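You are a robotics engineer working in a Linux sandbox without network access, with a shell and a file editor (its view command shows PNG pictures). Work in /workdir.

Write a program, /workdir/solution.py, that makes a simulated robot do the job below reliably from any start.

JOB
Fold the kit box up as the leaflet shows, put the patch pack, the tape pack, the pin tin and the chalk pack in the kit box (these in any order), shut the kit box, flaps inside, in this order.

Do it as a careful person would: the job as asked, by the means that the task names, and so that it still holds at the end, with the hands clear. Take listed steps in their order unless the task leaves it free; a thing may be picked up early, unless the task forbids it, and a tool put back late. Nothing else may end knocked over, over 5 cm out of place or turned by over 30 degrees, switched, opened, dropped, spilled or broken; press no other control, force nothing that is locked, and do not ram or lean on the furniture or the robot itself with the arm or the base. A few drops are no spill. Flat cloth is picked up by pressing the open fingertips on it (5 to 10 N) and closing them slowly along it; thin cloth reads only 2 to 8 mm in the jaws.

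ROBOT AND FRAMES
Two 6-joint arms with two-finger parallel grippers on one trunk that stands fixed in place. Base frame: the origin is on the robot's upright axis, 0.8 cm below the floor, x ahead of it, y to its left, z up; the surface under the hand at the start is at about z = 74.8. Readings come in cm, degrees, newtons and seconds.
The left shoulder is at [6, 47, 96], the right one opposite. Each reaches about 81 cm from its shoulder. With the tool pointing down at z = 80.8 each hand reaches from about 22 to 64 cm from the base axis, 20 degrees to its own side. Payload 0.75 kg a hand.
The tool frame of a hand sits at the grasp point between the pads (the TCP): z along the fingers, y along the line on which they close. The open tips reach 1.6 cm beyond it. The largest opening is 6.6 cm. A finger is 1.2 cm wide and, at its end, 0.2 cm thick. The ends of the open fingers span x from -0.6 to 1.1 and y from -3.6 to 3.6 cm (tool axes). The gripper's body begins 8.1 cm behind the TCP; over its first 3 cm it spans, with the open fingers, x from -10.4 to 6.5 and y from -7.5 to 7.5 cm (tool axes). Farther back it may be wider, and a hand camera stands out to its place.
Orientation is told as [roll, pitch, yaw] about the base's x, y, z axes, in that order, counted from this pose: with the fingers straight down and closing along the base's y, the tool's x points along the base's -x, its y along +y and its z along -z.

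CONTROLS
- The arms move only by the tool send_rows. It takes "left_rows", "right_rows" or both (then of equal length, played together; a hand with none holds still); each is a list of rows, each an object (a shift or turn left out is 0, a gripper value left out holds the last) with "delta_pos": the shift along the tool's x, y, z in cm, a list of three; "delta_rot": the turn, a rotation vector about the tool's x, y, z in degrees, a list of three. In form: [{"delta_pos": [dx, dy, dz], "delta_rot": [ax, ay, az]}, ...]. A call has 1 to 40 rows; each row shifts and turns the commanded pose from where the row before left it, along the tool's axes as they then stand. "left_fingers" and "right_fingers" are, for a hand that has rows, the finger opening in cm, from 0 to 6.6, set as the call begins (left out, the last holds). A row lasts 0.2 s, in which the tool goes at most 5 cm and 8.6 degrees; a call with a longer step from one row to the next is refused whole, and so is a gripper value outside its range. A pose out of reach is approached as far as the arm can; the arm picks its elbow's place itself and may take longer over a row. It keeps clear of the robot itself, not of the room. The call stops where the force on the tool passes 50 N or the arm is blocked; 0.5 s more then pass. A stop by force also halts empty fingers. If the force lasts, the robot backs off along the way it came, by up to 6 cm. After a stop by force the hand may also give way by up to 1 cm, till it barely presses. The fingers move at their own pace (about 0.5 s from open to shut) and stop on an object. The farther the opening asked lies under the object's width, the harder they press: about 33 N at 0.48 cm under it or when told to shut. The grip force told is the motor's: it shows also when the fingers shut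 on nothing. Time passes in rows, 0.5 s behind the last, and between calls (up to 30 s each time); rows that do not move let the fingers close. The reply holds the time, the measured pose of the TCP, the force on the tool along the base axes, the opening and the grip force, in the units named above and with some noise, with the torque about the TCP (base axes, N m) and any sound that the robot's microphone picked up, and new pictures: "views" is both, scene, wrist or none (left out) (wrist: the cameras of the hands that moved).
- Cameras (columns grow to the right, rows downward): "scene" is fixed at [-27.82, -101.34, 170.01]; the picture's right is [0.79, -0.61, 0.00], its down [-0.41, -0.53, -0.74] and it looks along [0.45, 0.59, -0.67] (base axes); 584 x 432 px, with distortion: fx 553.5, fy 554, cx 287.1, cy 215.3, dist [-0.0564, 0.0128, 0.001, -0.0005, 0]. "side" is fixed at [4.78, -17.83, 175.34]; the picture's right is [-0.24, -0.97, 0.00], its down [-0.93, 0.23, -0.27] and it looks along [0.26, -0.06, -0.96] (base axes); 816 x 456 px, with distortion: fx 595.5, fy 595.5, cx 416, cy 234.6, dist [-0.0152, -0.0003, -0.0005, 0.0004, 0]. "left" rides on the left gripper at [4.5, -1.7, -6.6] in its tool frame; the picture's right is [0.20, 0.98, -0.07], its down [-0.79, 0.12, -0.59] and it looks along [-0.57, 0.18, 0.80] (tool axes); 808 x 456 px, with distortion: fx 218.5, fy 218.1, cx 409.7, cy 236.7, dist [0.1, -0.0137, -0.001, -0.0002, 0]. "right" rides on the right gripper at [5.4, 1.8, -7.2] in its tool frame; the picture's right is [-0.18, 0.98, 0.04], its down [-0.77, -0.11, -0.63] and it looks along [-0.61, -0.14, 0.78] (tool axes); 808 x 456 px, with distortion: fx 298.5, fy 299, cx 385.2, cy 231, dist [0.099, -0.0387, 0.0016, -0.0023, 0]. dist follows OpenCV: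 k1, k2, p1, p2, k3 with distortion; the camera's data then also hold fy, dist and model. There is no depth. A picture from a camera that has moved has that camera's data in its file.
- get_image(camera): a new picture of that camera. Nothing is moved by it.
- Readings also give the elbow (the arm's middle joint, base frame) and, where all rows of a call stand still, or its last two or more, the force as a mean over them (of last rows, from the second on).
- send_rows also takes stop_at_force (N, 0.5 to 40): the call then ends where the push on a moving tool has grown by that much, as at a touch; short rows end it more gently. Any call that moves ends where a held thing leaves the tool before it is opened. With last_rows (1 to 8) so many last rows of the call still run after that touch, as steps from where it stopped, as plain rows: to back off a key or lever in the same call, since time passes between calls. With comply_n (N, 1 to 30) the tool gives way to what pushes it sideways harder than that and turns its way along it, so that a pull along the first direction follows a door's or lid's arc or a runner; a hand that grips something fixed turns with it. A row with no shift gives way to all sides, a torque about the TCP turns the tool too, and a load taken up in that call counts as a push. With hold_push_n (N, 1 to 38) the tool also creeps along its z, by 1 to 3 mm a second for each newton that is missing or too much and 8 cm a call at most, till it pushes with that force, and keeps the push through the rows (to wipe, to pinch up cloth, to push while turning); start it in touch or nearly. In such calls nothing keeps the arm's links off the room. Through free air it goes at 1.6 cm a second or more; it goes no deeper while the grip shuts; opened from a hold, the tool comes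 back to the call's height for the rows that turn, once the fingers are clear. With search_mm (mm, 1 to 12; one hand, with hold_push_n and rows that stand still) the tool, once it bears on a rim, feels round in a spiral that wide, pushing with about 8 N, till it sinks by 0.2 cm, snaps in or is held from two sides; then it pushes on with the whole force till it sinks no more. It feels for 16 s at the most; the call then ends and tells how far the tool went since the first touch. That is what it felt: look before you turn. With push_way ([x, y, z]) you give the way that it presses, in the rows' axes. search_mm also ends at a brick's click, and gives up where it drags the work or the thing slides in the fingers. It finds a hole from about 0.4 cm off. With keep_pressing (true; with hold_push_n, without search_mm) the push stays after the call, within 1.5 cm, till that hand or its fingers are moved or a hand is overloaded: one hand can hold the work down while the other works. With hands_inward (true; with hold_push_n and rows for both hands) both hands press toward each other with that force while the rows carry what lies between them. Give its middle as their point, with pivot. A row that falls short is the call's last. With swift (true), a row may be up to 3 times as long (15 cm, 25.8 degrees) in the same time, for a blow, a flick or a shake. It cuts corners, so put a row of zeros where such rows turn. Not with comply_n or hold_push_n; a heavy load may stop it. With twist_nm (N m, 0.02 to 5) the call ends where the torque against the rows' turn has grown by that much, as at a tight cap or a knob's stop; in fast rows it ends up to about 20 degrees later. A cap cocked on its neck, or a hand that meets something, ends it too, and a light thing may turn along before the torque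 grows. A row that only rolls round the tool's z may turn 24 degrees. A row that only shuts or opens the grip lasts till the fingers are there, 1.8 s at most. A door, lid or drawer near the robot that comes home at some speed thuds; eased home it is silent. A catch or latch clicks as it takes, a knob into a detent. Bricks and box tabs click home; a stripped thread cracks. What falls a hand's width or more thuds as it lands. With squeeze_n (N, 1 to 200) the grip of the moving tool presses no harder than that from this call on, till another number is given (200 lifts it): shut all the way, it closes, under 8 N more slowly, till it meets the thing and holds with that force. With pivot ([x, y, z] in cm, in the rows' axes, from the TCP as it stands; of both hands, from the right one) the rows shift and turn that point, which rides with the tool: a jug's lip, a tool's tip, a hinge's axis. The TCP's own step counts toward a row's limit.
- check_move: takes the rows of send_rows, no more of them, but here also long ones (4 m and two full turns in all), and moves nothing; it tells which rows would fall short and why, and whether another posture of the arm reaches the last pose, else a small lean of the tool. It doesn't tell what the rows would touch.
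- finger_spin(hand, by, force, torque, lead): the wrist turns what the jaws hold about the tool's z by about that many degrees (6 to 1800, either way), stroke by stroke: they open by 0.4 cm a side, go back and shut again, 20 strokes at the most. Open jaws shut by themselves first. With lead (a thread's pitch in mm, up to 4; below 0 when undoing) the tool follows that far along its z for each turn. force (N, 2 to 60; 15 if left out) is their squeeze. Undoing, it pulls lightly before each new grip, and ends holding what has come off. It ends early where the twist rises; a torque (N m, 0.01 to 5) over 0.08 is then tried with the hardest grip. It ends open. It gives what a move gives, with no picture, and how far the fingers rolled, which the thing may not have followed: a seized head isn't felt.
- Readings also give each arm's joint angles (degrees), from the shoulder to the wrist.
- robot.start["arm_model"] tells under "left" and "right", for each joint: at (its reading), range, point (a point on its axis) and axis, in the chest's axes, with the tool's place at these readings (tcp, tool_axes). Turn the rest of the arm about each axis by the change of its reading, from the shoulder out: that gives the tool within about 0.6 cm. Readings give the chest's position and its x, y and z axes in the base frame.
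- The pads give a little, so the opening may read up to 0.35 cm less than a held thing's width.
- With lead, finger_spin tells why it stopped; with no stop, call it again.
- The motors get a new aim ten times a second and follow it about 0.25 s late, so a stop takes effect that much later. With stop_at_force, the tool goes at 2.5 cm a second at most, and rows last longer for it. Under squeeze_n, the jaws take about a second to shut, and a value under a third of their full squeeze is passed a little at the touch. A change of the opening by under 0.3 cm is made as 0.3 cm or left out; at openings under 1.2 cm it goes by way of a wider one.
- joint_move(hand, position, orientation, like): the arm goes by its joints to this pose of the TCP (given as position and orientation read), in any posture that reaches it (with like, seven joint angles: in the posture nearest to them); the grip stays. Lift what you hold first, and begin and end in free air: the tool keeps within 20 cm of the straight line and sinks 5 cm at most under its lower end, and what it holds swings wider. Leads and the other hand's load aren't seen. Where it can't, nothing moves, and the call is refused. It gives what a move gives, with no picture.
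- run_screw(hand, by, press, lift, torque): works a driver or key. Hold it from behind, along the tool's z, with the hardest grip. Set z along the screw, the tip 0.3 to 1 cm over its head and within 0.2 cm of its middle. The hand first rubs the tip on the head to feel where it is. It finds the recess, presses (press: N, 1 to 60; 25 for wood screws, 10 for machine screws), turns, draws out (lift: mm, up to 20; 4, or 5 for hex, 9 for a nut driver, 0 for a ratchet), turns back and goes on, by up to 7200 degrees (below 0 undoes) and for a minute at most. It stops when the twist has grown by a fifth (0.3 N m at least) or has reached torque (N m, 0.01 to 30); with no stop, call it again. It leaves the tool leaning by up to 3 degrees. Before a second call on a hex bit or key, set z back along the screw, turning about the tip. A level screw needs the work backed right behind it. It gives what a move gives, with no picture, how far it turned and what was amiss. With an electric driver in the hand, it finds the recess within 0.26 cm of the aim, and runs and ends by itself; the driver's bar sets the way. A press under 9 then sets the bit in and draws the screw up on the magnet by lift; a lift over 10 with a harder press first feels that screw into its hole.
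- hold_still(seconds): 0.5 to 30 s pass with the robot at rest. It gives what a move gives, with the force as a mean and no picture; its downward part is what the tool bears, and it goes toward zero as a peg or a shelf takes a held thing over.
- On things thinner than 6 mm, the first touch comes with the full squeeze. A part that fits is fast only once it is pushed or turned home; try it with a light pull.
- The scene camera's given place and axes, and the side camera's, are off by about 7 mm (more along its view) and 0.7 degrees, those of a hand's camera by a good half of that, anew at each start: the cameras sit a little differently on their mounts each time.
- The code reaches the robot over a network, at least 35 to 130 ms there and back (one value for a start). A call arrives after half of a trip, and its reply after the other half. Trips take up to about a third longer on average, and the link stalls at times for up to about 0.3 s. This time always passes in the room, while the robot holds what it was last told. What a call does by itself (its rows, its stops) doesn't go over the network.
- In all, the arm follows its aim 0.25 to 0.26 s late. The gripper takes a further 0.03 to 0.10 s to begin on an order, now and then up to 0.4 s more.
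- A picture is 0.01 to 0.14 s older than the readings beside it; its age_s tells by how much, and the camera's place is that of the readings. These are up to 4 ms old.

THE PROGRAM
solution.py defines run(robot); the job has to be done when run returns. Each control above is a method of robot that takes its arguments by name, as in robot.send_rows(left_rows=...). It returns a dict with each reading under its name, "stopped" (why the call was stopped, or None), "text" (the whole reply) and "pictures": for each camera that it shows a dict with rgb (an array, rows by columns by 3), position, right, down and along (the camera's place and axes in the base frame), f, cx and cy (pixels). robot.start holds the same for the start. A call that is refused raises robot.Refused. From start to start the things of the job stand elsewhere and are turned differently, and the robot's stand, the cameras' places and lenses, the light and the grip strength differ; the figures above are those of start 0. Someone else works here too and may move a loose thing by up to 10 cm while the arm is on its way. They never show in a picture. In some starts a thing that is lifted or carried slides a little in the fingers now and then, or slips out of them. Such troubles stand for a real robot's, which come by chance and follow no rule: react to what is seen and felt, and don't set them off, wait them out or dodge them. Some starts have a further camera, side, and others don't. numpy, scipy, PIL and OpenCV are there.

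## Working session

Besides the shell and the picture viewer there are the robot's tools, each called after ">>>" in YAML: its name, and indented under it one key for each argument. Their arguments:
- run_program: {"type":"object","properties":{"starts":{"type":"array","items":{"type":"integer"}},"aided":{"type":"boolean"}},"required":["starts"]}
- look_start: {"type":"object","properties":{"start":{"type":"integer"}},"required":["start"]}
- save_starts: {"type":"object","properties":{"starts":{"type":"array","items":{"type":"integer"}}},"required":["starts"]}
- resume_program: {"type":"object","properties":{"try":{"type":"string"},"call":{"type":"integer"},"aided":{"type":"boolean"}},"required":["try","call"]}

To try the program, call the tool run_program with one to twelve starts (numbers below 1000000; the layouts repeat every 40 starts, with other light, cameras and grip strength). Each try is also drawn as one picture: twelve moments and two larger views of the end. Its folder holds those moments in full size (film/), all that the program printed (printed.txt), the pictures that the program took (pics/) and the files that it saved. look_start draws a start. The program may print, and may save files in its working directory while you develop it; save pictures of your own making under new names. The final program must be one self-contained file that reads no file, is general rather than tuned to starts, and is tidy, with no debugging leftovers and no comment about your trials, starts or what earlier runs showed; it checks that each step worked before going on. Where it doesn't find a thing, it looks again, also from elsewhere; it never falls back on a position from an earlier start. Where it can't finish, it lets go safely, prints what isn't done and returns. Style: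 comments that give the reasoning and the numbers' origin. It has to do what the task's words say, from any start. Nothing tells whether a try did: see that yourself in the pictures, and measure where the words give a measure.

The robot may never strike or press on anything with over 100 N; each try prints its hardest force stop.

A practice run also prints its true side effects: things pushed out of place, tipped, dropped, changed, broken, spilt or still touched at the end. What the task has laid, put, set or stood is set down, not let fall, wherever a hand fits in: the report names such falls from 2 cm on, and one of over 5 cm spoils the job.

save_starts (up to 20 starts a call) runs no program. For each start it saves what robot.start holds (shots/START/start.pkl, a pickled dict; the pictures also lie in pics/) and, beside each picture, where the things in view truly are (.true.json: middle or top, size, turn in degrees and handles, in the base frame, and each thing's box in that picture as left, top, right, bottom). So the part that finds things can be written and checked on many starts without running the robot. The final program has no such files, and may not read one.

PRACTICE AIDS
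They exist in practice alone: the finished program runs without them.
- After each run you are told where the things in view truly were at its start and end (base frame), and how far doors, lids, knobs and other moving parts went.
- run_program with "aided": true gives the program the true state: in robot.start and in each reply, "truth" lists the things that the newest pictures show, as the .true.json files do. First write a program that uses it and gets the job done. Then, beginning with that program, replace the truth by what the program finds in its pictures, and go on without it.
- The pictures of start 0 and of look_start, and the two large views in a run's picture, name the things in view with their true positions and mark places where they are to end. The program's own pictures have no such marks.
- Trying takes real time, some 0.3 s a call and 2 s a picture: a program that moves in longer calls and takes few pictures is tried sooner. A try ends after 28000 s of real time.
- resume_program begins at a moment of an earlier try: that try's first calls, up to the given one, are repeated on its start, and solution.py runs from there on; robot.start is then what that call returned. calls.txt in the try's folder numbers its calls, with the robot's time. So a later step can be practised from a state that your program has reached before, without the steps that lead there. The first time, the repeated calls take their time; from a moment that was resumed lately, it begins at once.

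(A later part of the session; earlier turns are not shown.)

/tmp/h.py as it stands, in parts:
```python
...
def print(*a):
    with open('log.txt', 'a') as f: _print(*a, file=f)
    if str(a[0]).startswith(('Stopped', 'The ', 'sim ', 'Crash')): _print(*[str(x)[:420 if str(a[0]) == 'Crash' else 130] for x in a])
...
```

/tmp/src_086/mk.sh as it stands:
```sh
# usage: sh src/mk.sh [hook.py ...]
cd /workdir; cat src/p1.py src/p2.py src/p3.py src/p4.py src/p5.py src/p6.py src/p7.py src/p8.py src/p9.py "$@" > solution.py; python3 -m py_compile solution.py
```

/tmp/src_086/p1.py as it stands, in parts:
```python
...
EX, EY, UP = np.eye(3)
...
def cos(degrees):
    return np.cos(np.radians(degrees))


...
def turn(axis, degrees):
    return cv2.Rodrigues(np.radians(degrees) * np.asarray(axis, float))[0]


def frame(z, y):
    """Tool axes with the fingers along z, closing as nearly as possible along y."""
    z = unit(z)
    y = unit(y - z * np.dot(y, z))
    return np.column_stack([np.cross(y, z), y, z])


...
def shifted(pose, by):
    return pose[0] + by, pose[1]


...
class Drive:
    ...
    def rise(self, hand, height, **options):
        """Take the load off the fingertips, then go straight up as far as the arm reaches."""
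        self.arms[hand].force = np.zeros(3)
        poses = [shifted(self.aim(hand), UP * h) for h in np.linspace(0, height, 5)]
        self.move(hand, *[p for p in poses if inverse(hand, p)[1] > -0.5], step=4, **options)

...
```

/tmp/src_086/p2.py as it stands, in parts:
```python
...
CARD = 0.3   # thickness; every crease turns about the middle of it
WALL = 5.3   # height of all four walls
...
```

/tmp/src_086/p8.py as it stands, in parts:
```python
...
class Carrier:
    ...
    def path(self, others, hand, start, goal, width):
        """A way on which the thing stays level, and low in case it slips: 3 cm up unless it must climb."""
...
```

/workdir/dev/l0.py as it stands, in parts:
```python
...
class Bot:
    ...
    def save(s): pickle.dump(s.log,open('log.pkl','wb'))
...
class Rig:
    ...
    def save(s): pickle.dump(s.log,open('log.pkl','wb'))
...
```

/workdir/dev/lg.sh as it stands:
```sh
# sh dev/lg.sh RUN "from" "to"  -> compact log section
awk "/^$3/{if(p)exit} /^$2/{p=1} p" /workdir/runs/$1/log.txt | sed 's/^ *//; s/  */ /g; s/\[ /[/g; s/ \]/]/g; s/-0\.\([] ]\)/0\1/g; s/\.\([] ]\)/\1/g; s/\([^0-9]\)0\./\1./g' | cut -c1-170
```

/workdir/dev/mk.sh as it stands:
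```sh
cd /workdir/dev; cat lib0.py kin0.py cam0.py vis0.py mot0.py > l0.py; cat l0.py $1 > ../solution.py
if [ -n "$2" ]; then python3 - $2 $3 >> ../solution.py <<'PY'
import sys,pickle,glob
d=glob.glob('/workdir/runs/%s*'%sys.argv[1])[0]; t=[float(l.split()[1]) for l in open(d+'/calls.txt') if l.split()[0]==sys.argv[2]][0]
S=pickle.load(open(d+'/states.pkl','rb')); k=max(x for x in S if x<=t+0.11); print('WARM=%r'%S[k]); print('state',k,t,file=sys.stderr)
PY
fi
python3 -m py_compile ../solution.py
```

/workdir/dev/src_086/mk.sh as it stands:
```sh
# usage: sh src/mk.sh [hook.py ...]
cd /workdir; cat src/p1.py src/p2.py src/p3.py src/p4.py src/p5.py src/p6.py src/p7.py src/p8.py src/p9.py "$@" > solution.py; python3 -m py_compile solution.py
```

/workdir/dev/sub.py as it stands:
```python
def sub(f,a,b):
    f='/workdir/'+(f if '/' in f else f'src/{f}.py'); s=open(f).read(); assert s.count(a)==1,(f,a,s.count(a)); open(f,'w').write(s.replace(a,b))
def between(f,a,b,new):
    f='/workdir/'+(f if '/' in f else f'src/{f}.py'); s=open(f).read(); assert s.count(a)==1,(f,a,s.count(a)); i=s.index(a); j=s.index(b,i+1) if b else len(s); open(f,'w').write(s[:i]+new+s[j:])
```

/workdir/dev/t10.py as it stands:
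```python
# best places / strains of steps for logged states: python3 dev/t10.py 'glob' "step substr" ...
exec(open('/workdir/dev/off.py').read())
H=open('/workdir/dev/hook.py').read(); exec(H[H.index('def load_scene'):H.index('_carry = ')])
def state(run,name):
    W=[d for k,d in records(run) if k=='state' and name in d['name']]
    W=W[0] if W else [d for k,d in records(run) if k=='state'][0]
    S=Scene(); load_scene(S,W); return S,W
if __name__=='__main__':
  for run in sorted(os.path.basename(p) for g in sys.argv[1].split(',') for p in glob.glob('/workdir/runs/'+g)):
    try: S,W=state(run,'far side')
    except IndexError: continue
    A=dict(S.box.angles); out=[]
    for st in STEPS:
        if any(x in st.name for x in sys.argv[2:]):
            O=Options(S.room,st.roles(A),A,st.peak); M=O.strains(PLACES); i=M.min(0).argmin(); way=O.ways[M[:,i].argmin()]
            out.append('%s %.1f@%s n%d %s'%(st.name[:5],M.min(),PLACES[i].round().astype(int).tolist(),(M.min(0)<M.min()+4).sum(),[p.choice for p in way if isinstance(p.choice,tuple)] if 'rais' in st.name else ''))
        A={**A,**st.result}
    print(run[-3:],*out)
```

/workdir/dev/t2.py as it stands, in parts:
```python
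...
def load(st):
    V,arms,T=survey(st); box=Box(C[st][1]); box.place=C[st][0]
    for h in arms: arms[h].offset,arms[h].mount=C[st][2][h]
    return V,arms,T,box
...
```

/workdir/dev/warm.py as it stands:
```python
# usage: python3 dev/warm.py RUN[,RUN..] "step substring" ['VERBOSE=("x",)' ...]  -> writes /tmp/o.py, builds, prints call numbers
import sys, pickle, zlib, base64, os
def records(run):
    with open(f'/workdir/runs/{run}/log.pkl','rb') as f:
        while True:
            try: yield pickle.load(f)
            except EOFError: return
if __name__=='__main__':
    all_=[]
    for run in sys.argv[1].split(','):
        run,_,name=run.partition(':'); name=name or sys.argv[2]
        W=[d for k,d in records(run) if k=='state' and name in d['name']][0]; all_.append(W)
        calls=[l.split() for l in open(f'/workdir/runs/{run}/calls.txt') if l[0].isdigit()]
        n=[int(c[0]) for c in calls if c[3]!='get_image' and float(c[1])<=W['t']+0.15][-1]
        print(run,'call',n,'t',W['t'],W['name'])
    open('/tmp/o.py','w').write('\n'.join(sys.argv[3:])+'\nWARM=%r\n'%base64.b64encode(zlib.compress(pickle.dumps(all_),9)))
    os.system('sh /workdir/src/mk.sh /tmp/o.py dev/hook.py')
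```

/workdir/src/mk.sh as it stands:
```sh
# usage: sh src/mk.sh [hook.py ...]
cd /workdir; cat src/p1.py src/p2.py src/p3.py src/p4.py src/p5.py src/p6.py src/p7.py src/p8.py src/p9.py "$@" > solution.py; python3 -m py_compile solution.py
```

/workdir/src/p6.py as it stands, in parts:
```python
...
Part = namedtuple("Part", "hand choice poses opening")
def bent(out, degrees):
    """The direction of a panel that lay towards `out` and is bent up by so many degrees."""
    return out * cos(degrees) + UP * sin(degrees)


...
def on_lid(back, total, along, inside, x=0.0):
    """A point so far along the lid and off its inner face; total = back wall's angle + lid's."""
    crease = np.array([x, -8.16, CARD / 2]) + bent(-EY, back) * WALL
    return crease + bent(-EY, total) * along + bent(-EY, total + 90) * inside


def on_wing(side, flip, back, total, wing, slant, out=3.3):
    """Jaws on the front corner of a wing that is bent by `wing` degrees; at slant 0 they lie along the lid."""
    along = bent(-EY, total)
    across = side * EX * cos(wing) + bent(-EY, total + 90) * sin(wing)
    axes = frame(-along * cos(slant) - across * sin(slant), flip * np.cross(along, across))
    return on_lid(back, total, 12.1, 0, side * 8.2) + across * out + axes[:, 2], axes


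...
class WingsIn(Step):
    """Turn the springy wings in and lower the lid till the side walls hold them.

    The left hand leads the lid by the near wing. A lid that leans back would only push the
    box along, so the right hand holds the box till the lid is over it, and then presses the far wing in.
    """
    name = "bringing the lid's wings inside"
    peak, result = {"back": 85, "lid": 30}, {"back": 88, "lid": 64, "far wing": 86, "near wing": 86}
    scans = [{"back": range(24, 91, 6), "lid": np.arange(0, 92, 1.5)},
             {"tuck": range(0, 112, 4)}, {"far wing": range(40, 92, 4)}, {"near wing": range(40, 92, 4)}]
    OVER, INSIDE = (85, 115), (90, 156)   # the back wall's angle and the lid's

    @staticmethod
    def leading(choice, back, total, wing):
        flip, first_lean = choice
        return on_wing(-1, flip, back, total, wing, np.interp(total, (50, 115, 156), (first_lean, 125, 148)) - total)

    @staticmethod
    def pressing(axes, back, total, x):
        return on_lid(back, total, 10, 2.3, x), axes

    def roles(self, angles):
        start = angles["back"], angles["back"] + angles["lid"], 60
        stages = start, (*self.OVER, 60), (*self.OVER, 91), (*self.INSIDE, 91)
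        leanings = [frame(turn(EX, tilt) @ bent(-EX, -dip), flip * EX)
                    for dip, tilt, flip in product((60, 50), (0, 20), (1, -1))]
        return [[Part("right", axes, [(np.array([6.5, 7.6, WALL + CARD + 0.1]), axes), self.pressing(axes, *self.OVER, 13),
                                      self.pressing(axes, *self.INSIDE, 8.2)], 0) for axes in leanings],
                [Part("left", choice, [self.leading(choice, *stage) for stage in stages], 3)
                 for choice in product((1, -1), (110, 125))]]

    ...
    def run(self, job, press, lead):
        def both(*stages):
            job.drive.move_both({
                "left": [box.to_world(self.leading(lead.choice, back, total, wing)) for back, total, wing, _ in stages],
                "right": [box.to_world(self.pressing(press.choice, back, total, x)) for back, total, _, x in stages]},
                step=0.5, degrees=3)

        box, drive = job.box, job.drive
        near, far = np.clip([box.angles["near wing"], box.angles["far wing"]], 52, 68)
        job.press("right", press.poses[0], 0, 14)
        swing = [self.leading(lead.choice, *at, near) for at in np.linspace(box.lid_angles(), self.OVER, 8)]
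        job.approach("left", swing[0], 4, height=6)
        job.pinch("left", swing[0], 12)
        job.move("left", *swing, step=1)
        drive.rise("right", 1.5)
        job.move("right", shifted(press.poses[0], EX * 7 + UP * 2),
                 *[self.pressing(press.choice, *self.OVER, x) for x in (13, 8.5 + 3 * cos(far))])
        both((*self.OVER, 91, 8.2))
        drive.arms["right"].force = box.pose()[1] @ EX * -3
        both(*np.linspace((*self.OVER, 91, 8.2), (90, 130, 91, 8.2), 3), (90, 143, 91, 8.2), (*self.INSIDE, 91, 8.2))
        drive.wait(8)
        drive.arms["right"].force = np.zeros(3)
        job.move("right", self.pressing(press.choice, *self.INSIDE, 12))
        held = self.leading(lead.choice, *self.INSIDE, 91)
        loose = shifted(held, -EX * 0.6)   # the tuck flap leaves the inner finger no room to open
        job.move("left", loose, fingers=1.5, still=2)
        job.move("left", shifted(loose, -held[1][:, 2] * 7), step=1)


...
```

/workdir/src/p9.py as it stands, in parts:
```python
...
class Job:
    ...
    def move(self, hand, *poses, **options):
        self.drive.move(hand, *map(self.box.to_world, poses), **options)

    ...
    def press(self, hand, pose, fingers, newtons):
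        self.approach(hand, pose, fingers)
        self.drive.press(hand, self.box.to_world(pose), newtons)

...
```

```bash
cd /workdir; sh dev/lg.sh 087_start125 bringing zzz | sed 's/ t-\?[0-9.]* / /g' | head -64
```

```text
bringing the lid's wings inside
moving the box to [36.0, -8.0, -22.5]
m l [-8.7 -.1 7.8] e[-.1 -.1 0] F[0 -1 2] w3.59/0 fr=89 ri=92 in=87 ba=40 ffe=89 fbe=92 ns=89 nfe=89 nbe=91 nw=60
m l [-8.7 .1 3.4] e[-.1 .1 .1] F[-1 -1 1] w3.59/0 
m l [-8.7 .3 3] e[-.1 .3 -.3] F[-1 6 1] w.21/25 fs=89
m l [-8.7 .4 3] e[0 .4 -.3] F[-4 5 0] w.21/25 
m l [-8.6 .2 2.9] e[0 .2 -.4] F[-4 5 2] w2.21/0 
m l [-8.6 .2 2.9] e[0 .2 -.4] F[-6 5 0] w2.21/0 
m l [-8.6 .1 4.9] e[.1 .1 .1] F[2 -2 -1] w2.21/0 
m l [-8.6 .1 6.2] e[0 .1 .1] F[1 0 -2] w2.21/0 
m l [-8.6 .1 7.6] e[0 .1 0] F[1 -1 -2] w2.21/0 
m l [-8.6 .1 9] e[0 .1 0] F[1 -1 -2] w2.21/0 
[2094] look .64 [36.1 -7.8 -22] d[.1 .2 .5] | li=6 tu=103
m r [6.5 7.5 6.3] e[0 -.1 -.1] F[2 1 2] w.00/17 fw=61
m r [6.4 7.4 5.6] e[-.1 -.2 -.1] F[-2 -4 2] w.00/17 
m r [6.4 7.5 5.5] e[-.1 -.1 -.2] F[0 0 9] w.00/17 
m r [6.4 7.5 5.5] e[-.1 -.1 -.2] F[2 1 16] w.00/17 
m l [-9.5 -19.3 19.6] e[-.2 -.3 0] F[0 1 1] w3.90/0 
m l [-11.1 -16.8 16.9] e[.1 0 -.1] F[5 -7 -2] w3.90/0 
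m l [-9.3 -19 13.5] e[0 .1 -.2] F[-4 6 0] w3.90/0 
m l [-9.2 -19.1 13.5] e[0 0 -.1] F[-2 4 1] w.23/20 
m l [-9.1 -19.1 13.6] e[.2 0 -.1] F[0 -1 2] w.23/11 
m l [-9.4 -16.8 14.9] e[-.1 -.1 -.1] F[5 -9 -1] w.23/12 
m l [-9.4 -14.4 16.1] e[-.1 -.2 .1] F[5 -6 -1] w.23/12 
m l [-9.5 -11.7 16.7] e[-.2 -.2 .2] F[5 -6 -2] w.23/12 
m l [-9.5 -9.1 16.9] e[-.1 -.2 .3] F[5 -6 0] w.23/13 li=10
m l [-9.7 -6.7 16.7] e[-.3 -.5 .5] F[4 -5 1] w.23/12 li=13
m l [-9.7 -4.1 16.1] e[-.2 -.4 .7] F[3 -4 2] w.23/13 ba=83 li=16
m l [-9.7 -1.8 15.3] e[0 -.4 .9] F[4 -6 3] w.23/12 ba=90
m r [6.4 7.6 5.6] e[-.1 0 -.1] F[0 -1 6] w.00/18 
m r [6.3 7.5 5.8] e[-.2 -.1 -.2] F[1 1 -3] w.00/18 li=19 tu=96
m r [6.5 7.6 6.3] e[0 0 -.1] F[1 1 -4] w.00/17 tu=90
m r [6.5 7.6 6.7] e[0 0 -.1] F[2 3 -3] w.00/17 tu=86
m r [6.5 7.6 7.1] e[0 0 -.1] F[0 1 -4] w.00/18 tu=81
a pose is out of the right hand's reach
m l [-9.8 -1.5 15.1] e[-.1 -.1 .7] F[2 -1 1] w2.24/0 ba=37 li=6
m l [-9.8 -1.5 15.1] e[-.1 -.1 .7] F[1 0 0] w2.24/0 
m l [-9.7 -1.4 15.1] e[-.1 0 .3] F[0 0 -2] w2.24/0 
m l [-9.7 -1.4 15.3] e[-.1 0 0] F[1 0 -3] w2.24/0 
m l [-9.7 -1.3 15.8] e[-.1 .1 0] F[0 0 -3] w2.24/0 
m l [-9.7 -1.4 16.3] e[-.1 0 0] F[0 -1 -3] w2.24/0 
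m r [6.5 7.6 7.1] e[0 0 -.1] F[1 1 -2] w.00/17 
m r [6.5 7.6 7.7] e[0 0 0] F[0 0 -2] w.00/17 
m r [6.6 7.6 8.4] e[.1 0 .2] F[4 5 -3] w.00/17 
m r [6.5 7.6 8.7] e[0 0 0] F[1 0 -3] w.00/17 
m r [6.5 7.5 9.1] e[0 -.1 -.1] F[0 0 -3] w.00/17 
[2174] look .64 [36.1 -8 -26.3] d[0 -.2 -4.4] ba=40(37) li=1(6) tu=90(83) fw=63(60) nw=60(60) |
m r [6.4 7.6 6.5] e[-.1 0 .1] F[1 0 2] w.00/0 
m r [6.4 7.6 5.6] e[-.1 0 -.1] F[-1 -2 3] w.00/0 
m r [6.5 7.6 5.6] e[0 0 -.1] F[-2 -3 12] w.00/0 
m r [6.5 7.6 5.6] e[0 0 -.1] F[1 2 10] w.00/0 
m r [6.5 7.6 5.6] e[0 0 -.1] F[-1 0 14] w.00/0 
m l [-9.5 -20 19.1] e[-.2 -.3 0] F[-5 6 -1] w3.95/0 
m l [-11.5 -17.4 16.4] e[0 0 0] F[4 -5 -1] w3.95/0 
m l [-9.4 -19.6 13] e[-.1 .1 -.2] F[-4 5 0] w3.95/0 
m l [-9.2 -19.9 13.2] e[.1 -.2 .1] F[-1 2 0] w.26/17 
m l [-9.3 -19.9 13.2] e[.1 -.2 .1] F[-3 3 0] w.23/12 
m l [-9.5 -17.6 14.7] e[-.1 -.3 .1] F[5 -7 0] w.23/12 
m l [-9.5 -14.8 16.1] e[-.1 -.1 .3] F[5 -6 0] w.23/12 
m l [-9.5 -12.2 16.8] e[0 -.2 .4] F[5 -6 0] w.23/12 li=9
m l [-9.5 -9.4 17.1] e[0 -.1 .6] F[5 -5 0] w.23/12 
m l [-9.6 -7 16.9] e[0 -.4 .7] F[4 -6 1] w.23/12 li=14
m l [-9.6 -4.2 16.3] e[0 -.3 .8] F[4 -3 1] w.23/12 ba=83 li=17
m l [-9.6 -1.7 14.9] e[.1 -.2 .6] F[0 0 6] w.23/13 li=28
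```

```bash
cd /workdir; python3 dev/pk.py 087_start125 2112 2140 4 3
```

```text
601 570 [2113.4, 2114.8, 2116.6, 2125.2, 2127.8, 2130.0, 2132.7, 2134.1, 2136.6, 2138.0]
```

View /workdir/pics/m.png

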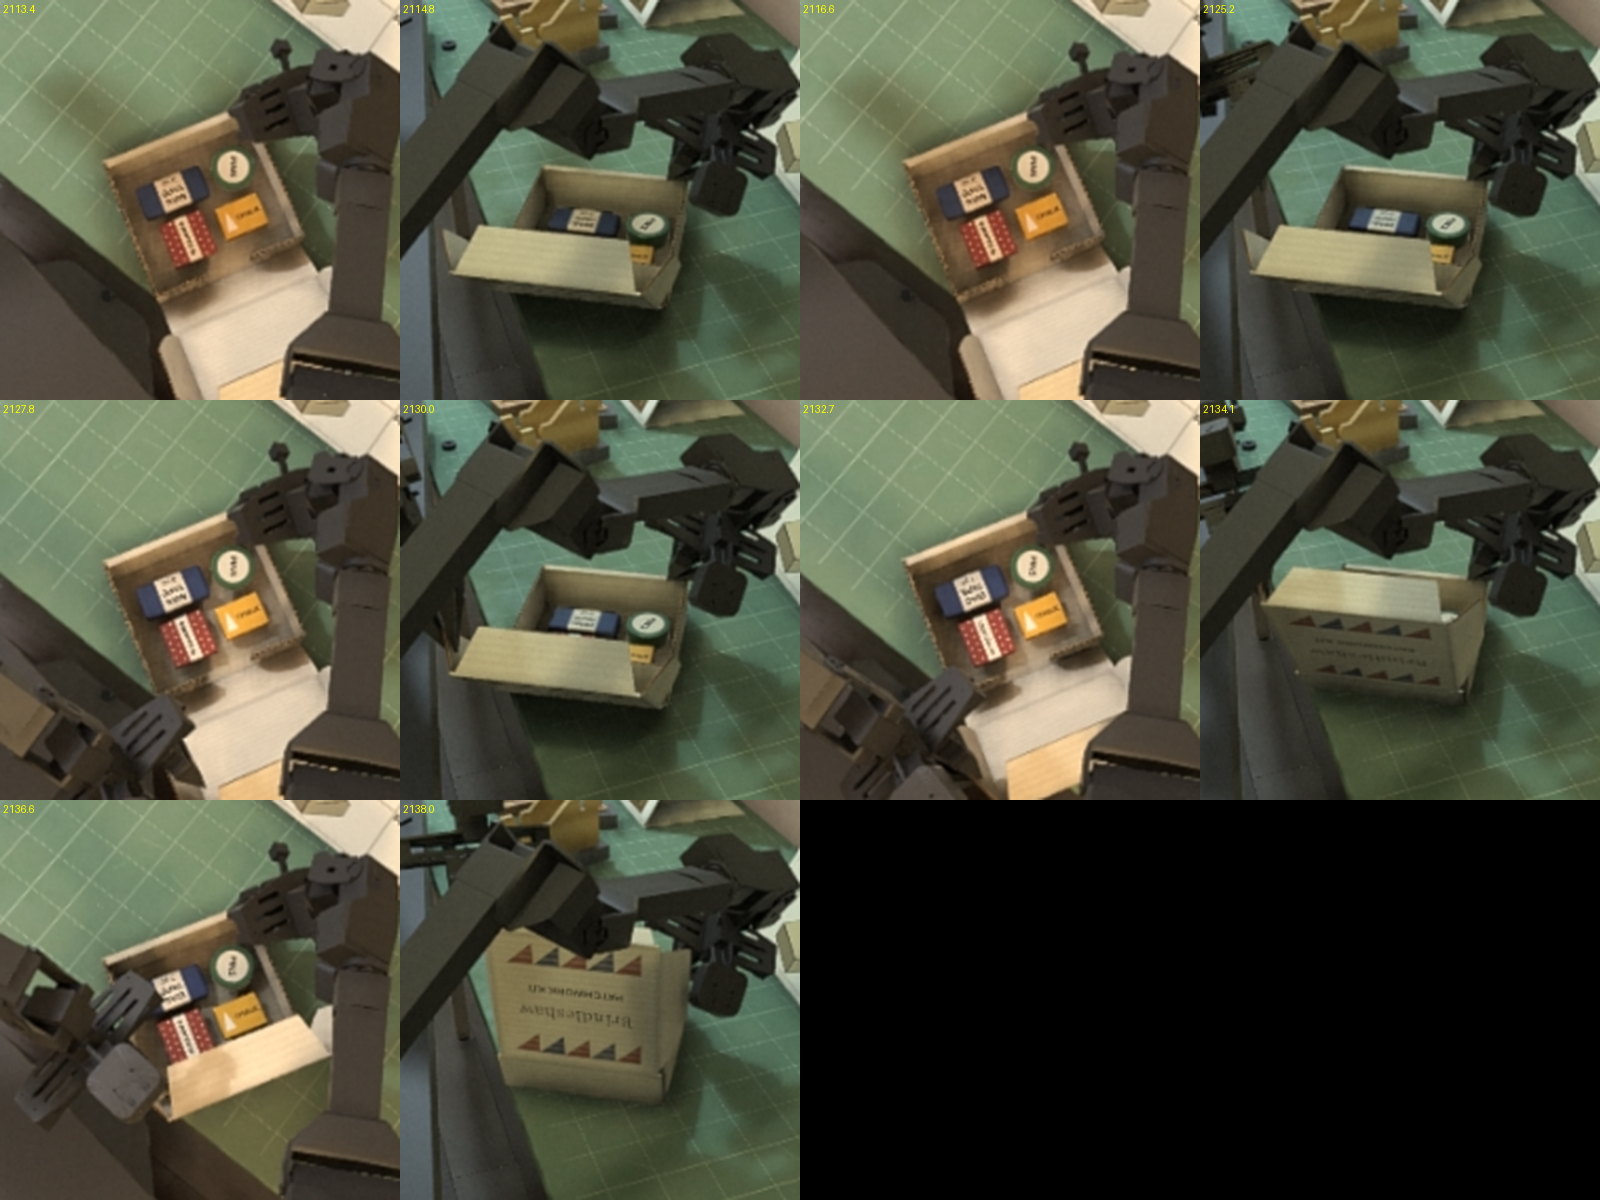

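```bash
cd /workdir; cat > /tmp/e.py <<'E'
import sys; sys.path.insert(0,'/workdir/dev')
from sub import *
sub('p6','OVER, INSIDE = (85, 115), (90, 156)','OVER, INSIDE = (85, 104), (90, 156)')
sub('p6','(50, 115, 156), (first_lean, 125, 148)','(50, 104, 156), (first_lean, 120, 148)')
sub('p6','{"back": 85, "lid": 30}','{"back": 85, "lid": 19}')
between('p6','        leanings = [frame(turn(EX, tilt) @ bent(-EX, -dip)','                [Part("left", choice, [self.leading','''        tips = [(6.5, 7.6, WALL + CARD + 0.1), (12, 4, 9), on_lid(*self.OVER, 10, 2.3, 13), on_lid(*self.INSIDE, 10, 2.3, 12)]
        leanings = [frame(turn(EX, tilt) @ bent(-EX, -60), np.array([-0.87, 0.5, 0])) for tilt in (0, 10)]
        return [[Part("right", axes, [(np.array(tip), axes) for tip in tips], 0) for axes in leanings],
''')
between('p6','        job.move("right", shifted(press.poses[0], EX * 7 + UP * 2),','        both((*self.OVER, 91, 8.2))','''        job.move("right", *press.poses[1:3], self.pressing(press.choice, *self.OVER, 8.6 + 2.7 * cos(far)))
''')
sub('p6','both(*np.linspace((*self.OVER, 91, 8.2), (90, 130, 91, 8.2), 3),','both((90, 117, 91, 8.2), (90, 130, 91, 8.2),')
E
python3 /tmp/e.py; python3 dev/t10.py '086*' bringing;  python3 dev/warm.py 086_start125,086_start156,086_start136 "bending the lid" 'VERBOSE=("bringing","shutting")' 'FINE=("bringing",)' 'WingsIn.rounds=-3'
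```

```text
125 bring 0.0@[38, -10, -38] n40 
136 bring 0.0@[38, -10, -38] n41 
142 bring 0.0@[38, -10, -38] n34 
151 bring 0.0@[38, -10, -38] n42 
156 bring 0.3@[36, -10, -30] n35 
158 bring 0.1@[38, -10, -38] n33 
160 bring 0.0@[38, -10, -38] n35 
161 bring 1.0@[38, -10, -38] n26 
163 bring 0.4@[38, -10, -38] n29 
168 bring 0.2@[36, -10, -30] n34 
086_start125 call 1100 t 2057.7 bending the lid forwards
086_start156 call 1111 t 2118.4 bending the lid forwards
086_start136 call 1080 t 2062.8 bending the lid forwards
```

>>> resume_program:
  try: "086_start125"
  call: 1100
  aided: true

```text
start 125: the program ran to its end; ended at 2310 s after 333 calls; force stops 0; side effects: none; picture: runs/088_start125/film.png
truly, at the start (base frame, cm): kit box middle [42.7, -12.5, 75.1], turned 160.0 degrees; patch pack middle [47.2, 18.7, 75.9], turned 76.0 degrees; kit box inside top [42.6, -12.6, 75.3], turned 160.0 degrees; tape pack middle [53.5, 31.0, 75.8], turned -157.0 degrees; pin tin middle [38.8, 21.2, 76.0], turned -86.0 degrees; chalk pack middle [37.7, 10.1, 75.8], turned 64.0 degrees; side wall middle [38.3, 38.9, 81.2], turned -66.0 degrees; kit box right side middle [32.0, -8.6, 75.1], turned to -0.0 degrees (shut 90.0, open 0.0); kit box right back ear middle [28.4, -18.7, 75.1], turned to 0.0 degrees (shut 90.0, open 0.0); side wall middle [35.8, 44.4, 81.2], turned -66.0 degrees; kit box right front ear middle [35.7, 1.5, 75.1], turned to -0.0 degrees (shut 90.0, open 0.0); slotted block middle [37.0, 41.7, 76.2], turned -66.0 degrees; kit box inner wall middle [48.4, 3.3, 75.1], turned to -0.0 degrees (shut 90.0, open 0.0); kit box back wall middle [39.0, -22.6, 75.1], turned to -0.0 degrees (shut 90.0, open 0.0); kit box wall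 top middle [47.4, 0.5, 75.1], turned to -0.0 degrees (shut 90.0, open 0.0); kit box right lid wing middle [25.8, -29.2, 75.1], turned to 0.0 degrees (shut 90.0, open 0.0)
truly, at the end (base frame, cm): kit box middle [36.0, -9.3, 75.1], turned 135.0 degrees; patch pack middle [32.0, -9.5, 76.2], turned 46.0 degrees; kit box inside top [35.9, -9.4, 75.3], turned 135.0 degrees; tape pack middle [36.1, -5.6, 76.1], turned 136.0 degrees; pin tin middle [41.5, -11.3, 76.3], turned -159.0 degrees; chalk pack middle [36.8, -14.3, 76.1], turned -45.0 degrees; kit box lid flap middle [24.8, -20.4, 93.2], turned to 102.9 degrees (shut 90.0, open 0.0); kit box left lid wing middle [32.9, -25.3, 86.7], turned to 61.6 degrees (shut 90.0, open 0.0); side wall middle [35.8, 44.4, 81.2], turned -66.0 degrees; side wall middle [38.3, 38.9, 81.2], turned -66.0 degrees; kit box lid middle [25.3, -19.9, 85.7], turned to 25.2 degrees (shut 90.0, open 0.0); slotted block middle [37.0, 41.7, 76.2], turned -66.0 degrees; reel rod middle [38.7, 55.0, 81.5], turned 87.0 degrees; rod collar middle [20.9, 50.1, 75.4], turned 108.0 degrees; rod collar middle [29.3, 53.1, 75.4], turned 67.0 degrees; kit box right lid wing middle [19.9, -12.3, 86.7], turned to 60.9 degrees (shut 90.0, open 0.0)
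truly, parts that move: kit box right side turns from 90 (shut) to 0 (open) degrees: -0 at the start, -0 to 89.6 on the way, 89.3 at the end; kit box right back ear turns from 90 (shut) to 0 (open) degrees: 0 at the start, 0 to 91.5 on the way, 91.4 at the end; kit box right front ear turns from 90 (shut) to 0 (open) degrees: -0 at the start, -0 to 89.6 on the way, 89.6 at the end; kit box inner wall turns from 90 (shut) to 0 (open) degrees: -0 at the start, -0 to 87.5 on the way, 87.5 at the end; kit box back wall turns from 90 (shut) to 0 (open) degrees: -0 at the start, -0 to 89 on the way, 42.1 at the end; kit box wall top turns from 90 (shut) to 0 (open) degrees: -0 at the start, -0 to 92 on the way, 91.7 at the end; kit box right lid wing turns from 90 (shut) to 0 (open) degrees: 0 at the start, 0 to 85.7 on the way, 60.9 at the end; kit box left front ear turns from 90 (shut) to 0 (open) degrees: 89.6 at the start, 89.6 to 89.6 on the way, 89.6 at the end
Stopped: bringing the lid's wings inside did not succeed. Not done: bringing the lid's wings inside; shutting the lid.
sim 2310 real 329
```

```bash
cd /workdir; sh dev/lg.sh 088_start125 bringing zzz | sed 's/ t-\?[0-9.]* / /g' | sed -n '13,75p'
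```

```text
[2101] look .60 [36.1 -9.9 -29.9] d[.1 .1 .1] | fw=61
m r [6.6 7.6 6.4] e[.1 0 0] F[0 2 2] w.00/12 
m r [6.6 7.6 5.7] e[.1 0 0] F[1 1 3] w.00/13 
m r [6.6 7.6 5.6] e[.1 0 -.1] F[3 3 12] w.00/12 
m r [6.6 7.6 5.6] e[.1 0 -.1] F[1 0 12] w.00/12 
m r [6.6 7.6 5.6] e[.1 0 -.1] F[-1 -3 13] w.00/12 
m l [-9.5 -18 20.4] e[-.2 -.2 0] F[-5 5 -1] w3.90/0 
m l [-11.4 -15.7 17.8] e[-.1 -.1 0] F[6 -7 0] w3.90/0 
m l [-9.6 -17.9 14.3] e[-.3 -.1 -.2] F[-5 5 0] w3.90/0 
m l [-9.3 -17.9 14.4] e[0 -.1 -.1] F[-3 3 1] w.23/12 
m l [-9.3 -17.9 14.4] e[0 -.1 -.1] F[-4 3 0] w.23/12 
m l [-9.4 -16 15.4] e[-.1 -.2 -.1] F[5 -6 -1] w.23/12 
m l [-9.4 -14 16.1] e[-.1 -.2 0] F[5 -6 -2] w.23/12 
m l [-9.5 -11.9 16.6] e[-.1 -.2 .1] F[6 -5 -2] w.23/13 
m l [-9.6 -9.7 16.8] e[-.1 -.2 .1] F[6 -6 0] w.23/12 
m l [-9.6 -7.5 16.8] e[-.1 -.1 .2] F[3 -5 -1] w.23/12 li=9
m l [-9.7 -5.5 16.4] e[-.1 -.1 .2] F[6 -5 -2] w.23/12 
m l [-9.9 -3.7 15.9] e[-.2 -.4 .4] F[4 -3 0] w.23/13 li=12
m r [6.6 7.6 5.6] e[.1 0 -.1] F[1 1 5] w.00/12 
m r [6.6 7.7 6.2] e[.1 .1 .2] F[3 7 -2] w.00/12 
m r [6.5 7.6 6.5] e[0 0 0] F[1 2 -3] w.00/12 
m r [6.4 7.5 6.7] e[-.1 -.1 -.1] F[0 1 -3] w.00/13 
m r [6.4 7.6 7.3] e[-.1 0 .1] F[1 2 -3] w.00/12 
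m r [12 4 9] e[0 0 0] F[5 9 -2] w.00/13 
m r [13 -3.9 14.5] e[0 .1 -.1] F[5 6 -1] w.00/13 ba=86
m r [9.9 -4 14.7] e[0 -.1 .1] F[4 5 0] w.00/13 
m l [-8.5 -3.5 15.9] e[-.4 -.5 .4] F[-9 4 3] w.26/13 r [9.2 -4.3 14.6] e[1 -.3 0] F[7 5 -1] w.00/13 ba=79 li=19 fw=85 nw=84
m l [-8.3 -.8 15] e[-.1 -.5 1] F[4 -3 3] w.23/13 r [8.3 -1.6 13.2] e[.1 0 -.1] F[0 -5 0] w.00/12 ba=89 fw=101
m l [-8.3 1.2 12.3] e[-.2 -.2 .4] F[0 0 5] w.26/13 r [8.2 .1 11.5] e[0 .1 -.1] F[1 -3 1] w.00/13 li=42 tu=111
m l [-8.4 1.9 10.3] e[-.3 -.8 .8] F[-1 0 7] w.23/10 r [8.2 1.3 9.7] e[0 .1 .1] F[0 -5 3] w.00/13 li=47 tu=103
the move was stopped in row 4 (left hand): the held thing left the tool; the commanded pose is now the measured one
m r [7 1.9 8.4] e[0 0 0] F[2 4 0] w.00/13 ba=40 fw=61 nw=60
m r [6.9 1.8 8.7] e[-.1 -.1 -.2] F[0 0 -2] w.00/12 
m r [6.9 1.7 9.2] e[-.1 -.1 -.3] F[1 0 -4] w.00/12 
m r [6.9 1.7 9.7] e[-.1 -.1 -.2] F[0 0 -3] w.00/13 
m r [6.9 1.7 10.2] e[-.1 -.1 -.2] F[0 1 -2] w.00/12 
m l [-8.2 3.1 8.1] e[0 0 0] F[0 1 0] w.00/22 
m l [-8.3 3.2 8.3] e[-.1 .1 -.3] F[2 -1 -4] w.00/23 
m l [-8.3 3.2 8.9] e[-.1 .1 -.3] F[2 -1 -3] w.00/22 
m l [-8.2 3.1 9.6] e[0 .1 0] F[4 -1 -2] w.00/22 
m l [-8.2 3.1 9.9] e[0 0 -.2] F[2 -1 -3] w.00/22 
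[2181] look .57 [35.3 -9.3 -35.3] d[-.8 .6 -5.4] ba=41(40) li=17(19) tu=103(102) fw=66(61) nw=59(60) |
m r [6.5 7.6 6.5] e[0 0 .1] F[1 0 3] w.00/23 
m r [6.4 7.6 5.7] e[-.1 0 0] F[0 -1 2] w.00/22 
m r [6.5 7.6 5.6] e[0 0 -.1] F[1 2 11] w.00/23 
m r [6.5 7.6 5.6] e[0 0 -.1] F[-1 -3 13] w.00/22 
m l [-9.6 -16.6 20.7] e[-.2 -.3 -.1] F[-5 4 0] w3.93/0 
m l [-11.5 -14.3 18.1] e[-.1 -.1 -.1] F[5 -5 -1] w3.93/0 
m l [-9.5 -16.1 14.6] e[0 .2 -.1] F[-4 4 0] w3.93/0 
m l [-9.4 -16.5 14.7] e[0 -.2 -.1] F[-4 4 0] w.21/14 
m l [-9.4 -16.5 14.7] e[0 -.2 -.1] F[-3 4 1] w.21/14 
m l [-9.6 -14.8 15.5] e[-.2 -.2 0] F[6 -5 -1] w.21/14 
m l [-9.8 -13 16.1] e[-.3 -.3 .1] F[6 -5 -2] w.21/14 
m l [-9.8 -11.3 16.4] e[-.3 -.4 .1] F[4 -4 -1] w.21/14 
m l [-9.8 -9.3 16.7] e[-.2 -.4 .2] F[5 -4 -1] w.21/13 li=22
m l [-9.8 -7.6 16.6] e[-.2 -.5 .2] F[5 -4 0] w.21/14 li=25
m l [-9.8 -5.5 16.3] e[-.2 -.2 .2] F[4 -3 0] w.23/14 
m l [-9.9 -3.8 15.8] e[-.2 -.4 .2] F[0 0 2] w.21/14 li=31
m r [6.5 7.6 5.6] e[0 0 -.1] F[1 -1 6] w.00/23 
m r [6.5 7.6 6] e[0 0 -.1] F[2 4 -2] w.00/22 
m r [6.5 7.6 6.3] e[0 0 -.2] F[0 1 -3] w.00/23 
m r [6.5 7.7 6.9] e[0 .1 .1] F[1 3 -3] w.00/22 
m r [6.5 7.6 7.2] e[0 0 0] F[1 3 -2] w.00/23 
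```

```bash
cd /workdir; cat > dev/pk2.py <<'E'
# python3 dev/pk2.py RUN first last [cols] [every] [radius]: peek pictures by index (resumed runs too)
import sys,glob,json,os,numpy as np
from PIL import Image,ImageDraw
sys.path.insert(0,'/workdir/dev')
from warm import records
run,t0,t1=sys.argv[1],float(sys.argv[2]),float(sys.argv[3]); cols=int((sys.argv[4:] or [4])[0]); ev=int((sys.argv[5:] or [1])[0]); R=float((sys.argv[6:] or [18])[0])
F=sorted(glob.glob(f'/workdir/runs/{run}/pics/*_s*.png'),key=lambda f:int(os.path.basename(f).split('_')[0]))
calls=[l.split() for l in open(f'/workdir/runs/{run}/calls.txt') if l[0].isdigit()]
T=[float(c[1]) for c in calls if c[3]=='get_image']; n=min(len(T),len(F))
P=[(t,f) for t,f in zip(T[-n:],F[-n:]) if t0<=t<=t1][::ev]
c=[d['box'] for k,d in records(run) if k=='state'][0]; c=np.array([*c['place'][:2],c['table']+8])
for k,d in records(run):
    if k in('look','near') and d['t']<=t0: c[:2]=d['before'][0][:2]
W=400; M=Image.new('RGB',(W*cols,W*-(-len(P)//cols)))
for i,(t,f) in enumerate(P):
    J=json.load(open(f[:-3]+'json')); v=c-J['position']; z=v@J['along']; u=J['cx']+J['f']*(v@J['right'])/z; w=J['cy']+J['f']*(v@J['down'])/z; r=J['f']*R/z
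    im=Image.open(f).convert('RGB').crop((int(u-r),int(w-r),int(u+r),int(w+r))).resize((W,W),Image.LANCZOS); ImageDraw.Draw(im).text((3,3),str(t),fill=(255,255,0)); M.paste(im,(i%cols*W,i//cols*W))
M.save('/workdir/pics/m.png'); print([t for t,f in P])
E
grep -n 'left the tool' runs/088_start125/calls.txt | head -3 | cut -c1-100; awk '$2>2140 && $2<2160 && $4!="get_image"' runs/088_start125/calls.txt | cut -c1-60; python3 dev/pk2.py 088_start125 2145 2154 4
```

```text
1206 2140.6 s send_rows
1209 2141.5 s send_rows
1212 2142.4 s send_rows
1215 2143.7 s send_rows
1218 2145.3 s send_rows
1221 2146.4 s send_rows
1224 2149.1 s send_rows
1227 2151.2 s send_rows
1230 2153.2 s send_rows
1233 2155.7 s send_rows
1236 2157.4 s send_rows
1237 2158.2 s send_rows
1240 2159.1 s send_rows
[2145.3, 2145.4, 2146.4, 2146.5, 2149.2, 2149.2, 2151.3, 2151.3, 2153.3, 2153.4]
```

```bash
cd /workdir; python3 dev/pk2.py 088_start125 2146 2156 4; ls runs/088_start125/pics | sort -n | sed -n '50,62p' | tr '\n' ' '
```

```text
[2146.4, 2146.5, 2149.2, 2149.2, 2151.3, 2151.3, 2153.3, 2153.4, 2155.8, 2155.8]
1210_side.png 1211_scene.json 1211_scene.png 1214_right.json 1214_right.png 1216_side.json 1216_side.png 1217_scene.json 1217_scene.png 1219_side.json 1219_side.png 1220_scene.json 1220_scene.png 
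```

View /workdir/pics/m.png

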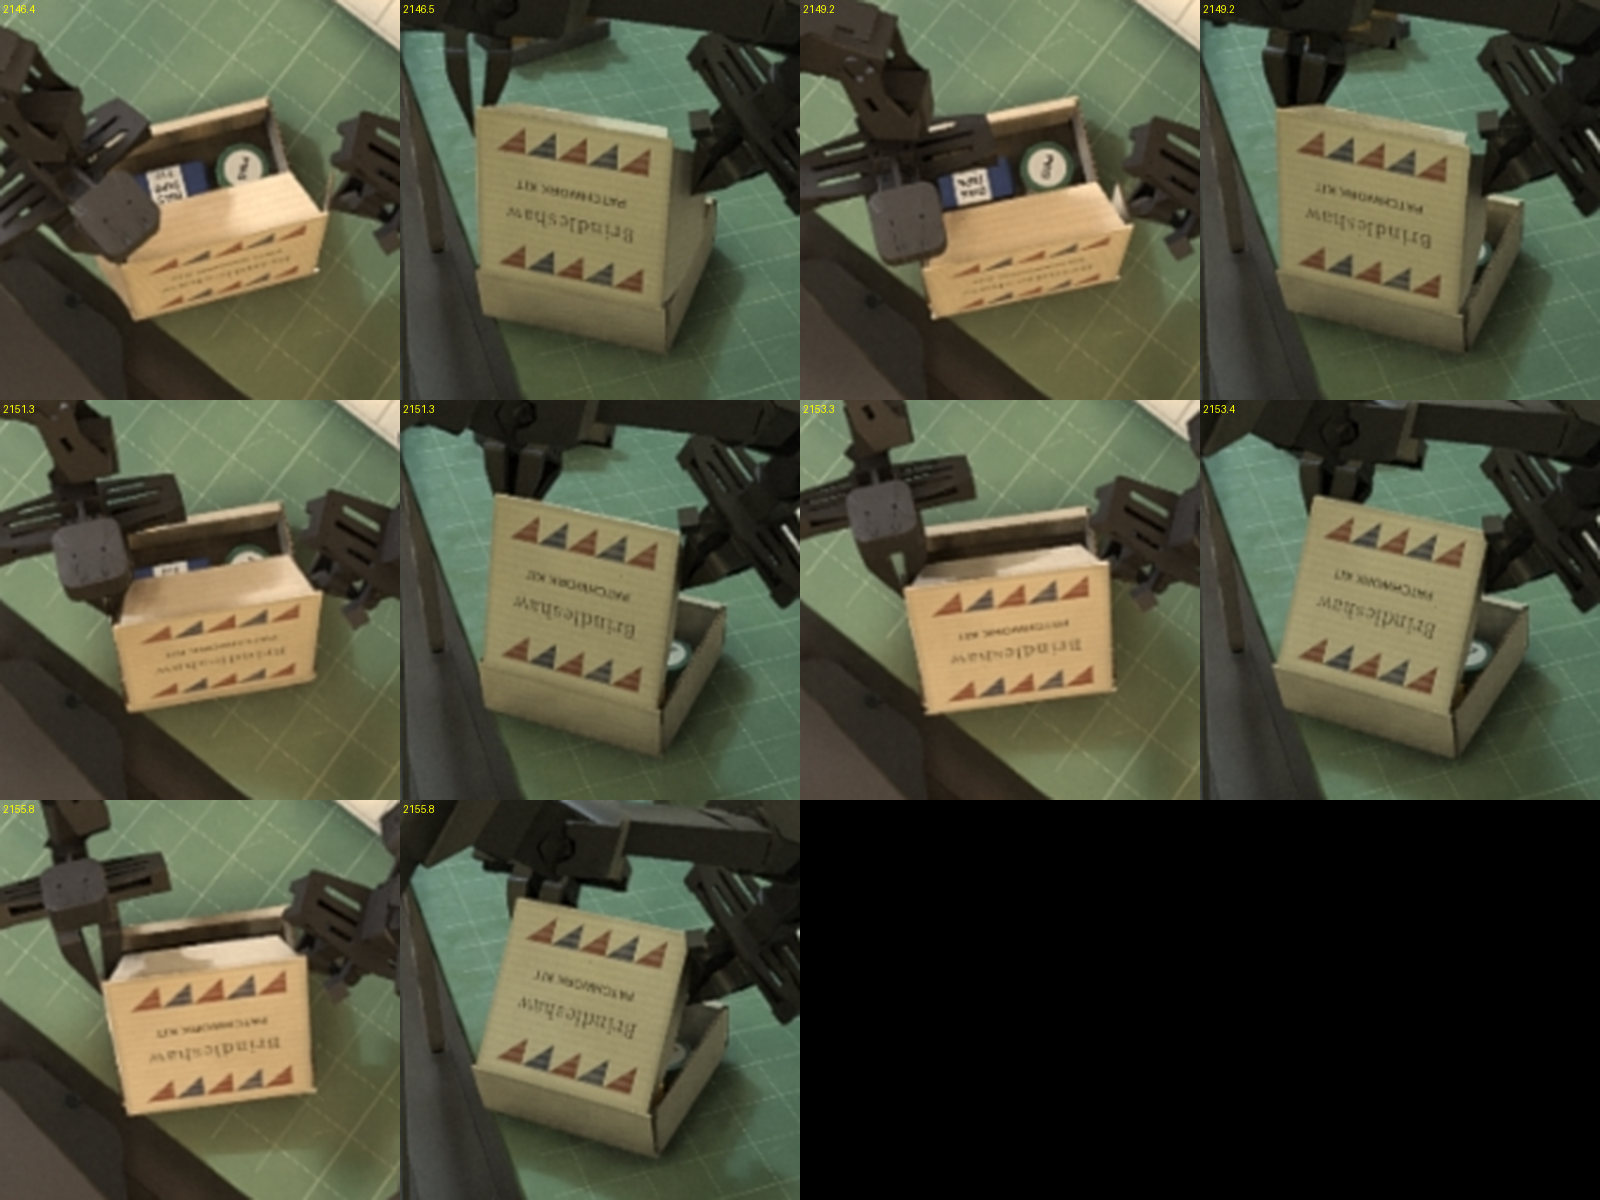

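```bash
cd /workdir; cat > /tmp/e.py <<'E'
import sys; sys.path.insert(0,'/workdir/dev')
from sub import *
sub('p6','(50, 104, 156), (first_lean, 120, 148)','(50, 104, 135), (first_lean, 129, 160)')
sub('p6','on_lid(back, total, 12.1, 0, side * 8.2) + across * out + axes[:, 2]','on_lid(back, total, 12.3, 0, side * 8.2) + across * out + axes[:, 2]')
sub('p6','''        drive.rise("right", 1.5)
''','''        drive.move("left", fingers=0, squeeze_n=30)   # a new crease resists with 4 N here
        drive.rise("right", 1.5)
''')
E
python3 /tmp/e.py; python3 dev/t10.py '086*' bringing;  python3 dev/warm.py 086_start125,086_start156,086_start136 "bending the lid" 'VERBOSE=("bringing","shutting")' 'FINE=("bringing",)' 'WingsIn.rounds=-3'
```

```text
125 bring 0.0@[38, -10, -38] n36 
136 bring 0.2@[36, -10, -30] n33 
142 bring 0.0@[38, -10, -38] n29 
151 bring 0.0@[38, -10, -38] n38 
156 bring 0.3@[36, -10, -30] n22 
158 bring 0.2@[36, -10, -30] n24 
160 bring 0.1@[36, -10, -30] n18 
161 bring 0.9@[36, -12, -30] n12 
163 bring 0.5@[36, -10, -30] n21 
168 bring 0.2@[36, -10, -30] n28 
086_start125 call 1100 t 2057.7 bending the lid forwards
086_start156 call 1111 t 2118.4 bending the lid forwards
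086_start136 call 1080 t 2062.8 bending the lid forwards
```

>>> resume_program:
  try: "086_start125"
  call: 1100
  aided: true

```text
start 125: the program ran to its end; ended at 2312 s after 234 calls; force stops 0; side effects: none; picture: runs/089_start125/film.png
truly, at the start (base frame, cm): kit box middle [42.7, -12.5, 75.1], turned 160.0 degrees; patch pack middle [47.2, 18.7, 75.9], turned 76.0 degrees; kit box inside top [42.6, -12.6, 75.3], turned 160.0 degrees; tape pack middle [53.5, 31.0, 75.8], turned -157.0 degrees; pin tin middle [38.8, 21.2, 76.0], turned -86.0 degrees; chalk pack middle [37.7, 10.1, 75.8], turned 64.0 degrees; side wall middle [38.3, 38.9, 81.2], turned -66.0 degrees; kit box right side middle [32.0, -8.6, 75.1], turned to -0.0 degrees (shut 90.0, open 0.0); kit box right back ear middle [28.4, -18.7, 75.1], turned to 0.0 degrees (shut 90.0, open 0.0); side wall middle [35.8, 44.4, 81.2], turned -66.0 degrees; kit box right front ear middle [35.7, 1.5, 75.1], turned to -0.0 degrees (shut 90.0, open 0.0); slotted block middle [37.0, 41.7, 76.2], turned -66.0 degrees; kit box inner wall middle [48.4, 3.3, 75.1], turned to -0.0 degrees (shut 90.0, open 0.0); kit box back wall middle [39.0, -22.6, 75.1], turned to -0.0 degrees (shut 90.0, open 0.0); kit box wall top middle [47.4, 0.5, 75.1], turned to -0.0 degrees (shut 90.0, open 0.0); kit box right lid wing middle [25.8, -29.2, 75.1], turned to 0.0 degrees (shut 90.0, open 0.0)
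truly, at the end (base frame, cm): kit box middle [35.8, -10.0, 75.1], turned 145.0 degrees; kit box inside top [35.7, -10.1, 75.3], turned 145.0 degrees; side wall middle [35.8, 44.4, 81.2], turned -66.0 degrees; side wall middle [38.3, 38.9, 81.2], turned -66.0 degrees; slotted block middle [37.0, 41.7, 76.2], turned -66.0 degrees; reel rod middle [38.7, 55.0, 81.5], turned 87.0 degrees; rod collar middle [20.9, 50.1, 75.4], turned 108.0 degrees; reel rod middle [47.1, 54.5, 81.5], turned 87.0 degrees; kit box left back ear middle [36.1, -19.6, 77.8], turned to 91.1 degrees (shut 90.0, open 0.0); rod block middle [42.9, 54.7, 76.3], turned -93.0 degrees; kit box back wall middle [31.2, -16.6, 77.8], turned to 90.1 degrees (shut 90.0, open 0.0); kit box lid middle [35.5, -10.4, 80.0], turned to 92.8 degrees (shut 90.0, open 0.0); kit box left lid wing middle [42.5, -14.9, 78.0], turned to 88.0 degrees (shut 90.0, open 0.0); kit box left side middle [42.9, -14.9, 77.8], turned to 89.6 degrees (shut 90.0, open 0.0); dispenser base middle [35.7, 68.5, 76.2], turned -73.0 degrees
truly, parts that move: kit box right side turns from 90 (shut) to 0 (open) degrees: -0 at the start, -0 to 89.6 on the way, 89.6 at the end; kit box right back ear turns from 90 (shut) to 0 (open) degrees: 0 at the start, 0 to 91.5 on the way, 90.4 at the end; kit box right front ear turns from 90 (shut) to 0 (open) degrees: -0 at the start, -0 to 89.6 on the way, 89.6 at the end; kit box inner wall turns from 90 (shut) to 0 (open) degrees: -0 at the start, -0 to 87.3 on the way, 87.3 at the end; kit box back wall turns from 90 (shut) to 0 (open) degrees: -0 at the start, -0 to 90.5 on the way, 90.1 at the end; kit box wall top turns from 90 (shut) to 0 (open) degrees: -0 at the start, -0 to 92 on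 the way, 91.9 at the end; kit box right lid wing turns from 90 (shut) to 0 (open) degrees: 0 at the start, 0 to 88.2 on the way, 88 at the end; kit box left front ear turns from 90 (shut) to 0 (open) degrees: 89.6 at the start, 89.6 to 89.6 on the way, 89.6 at the end
The kit box is folded, packed and shut.
sim 2312 real 288
```

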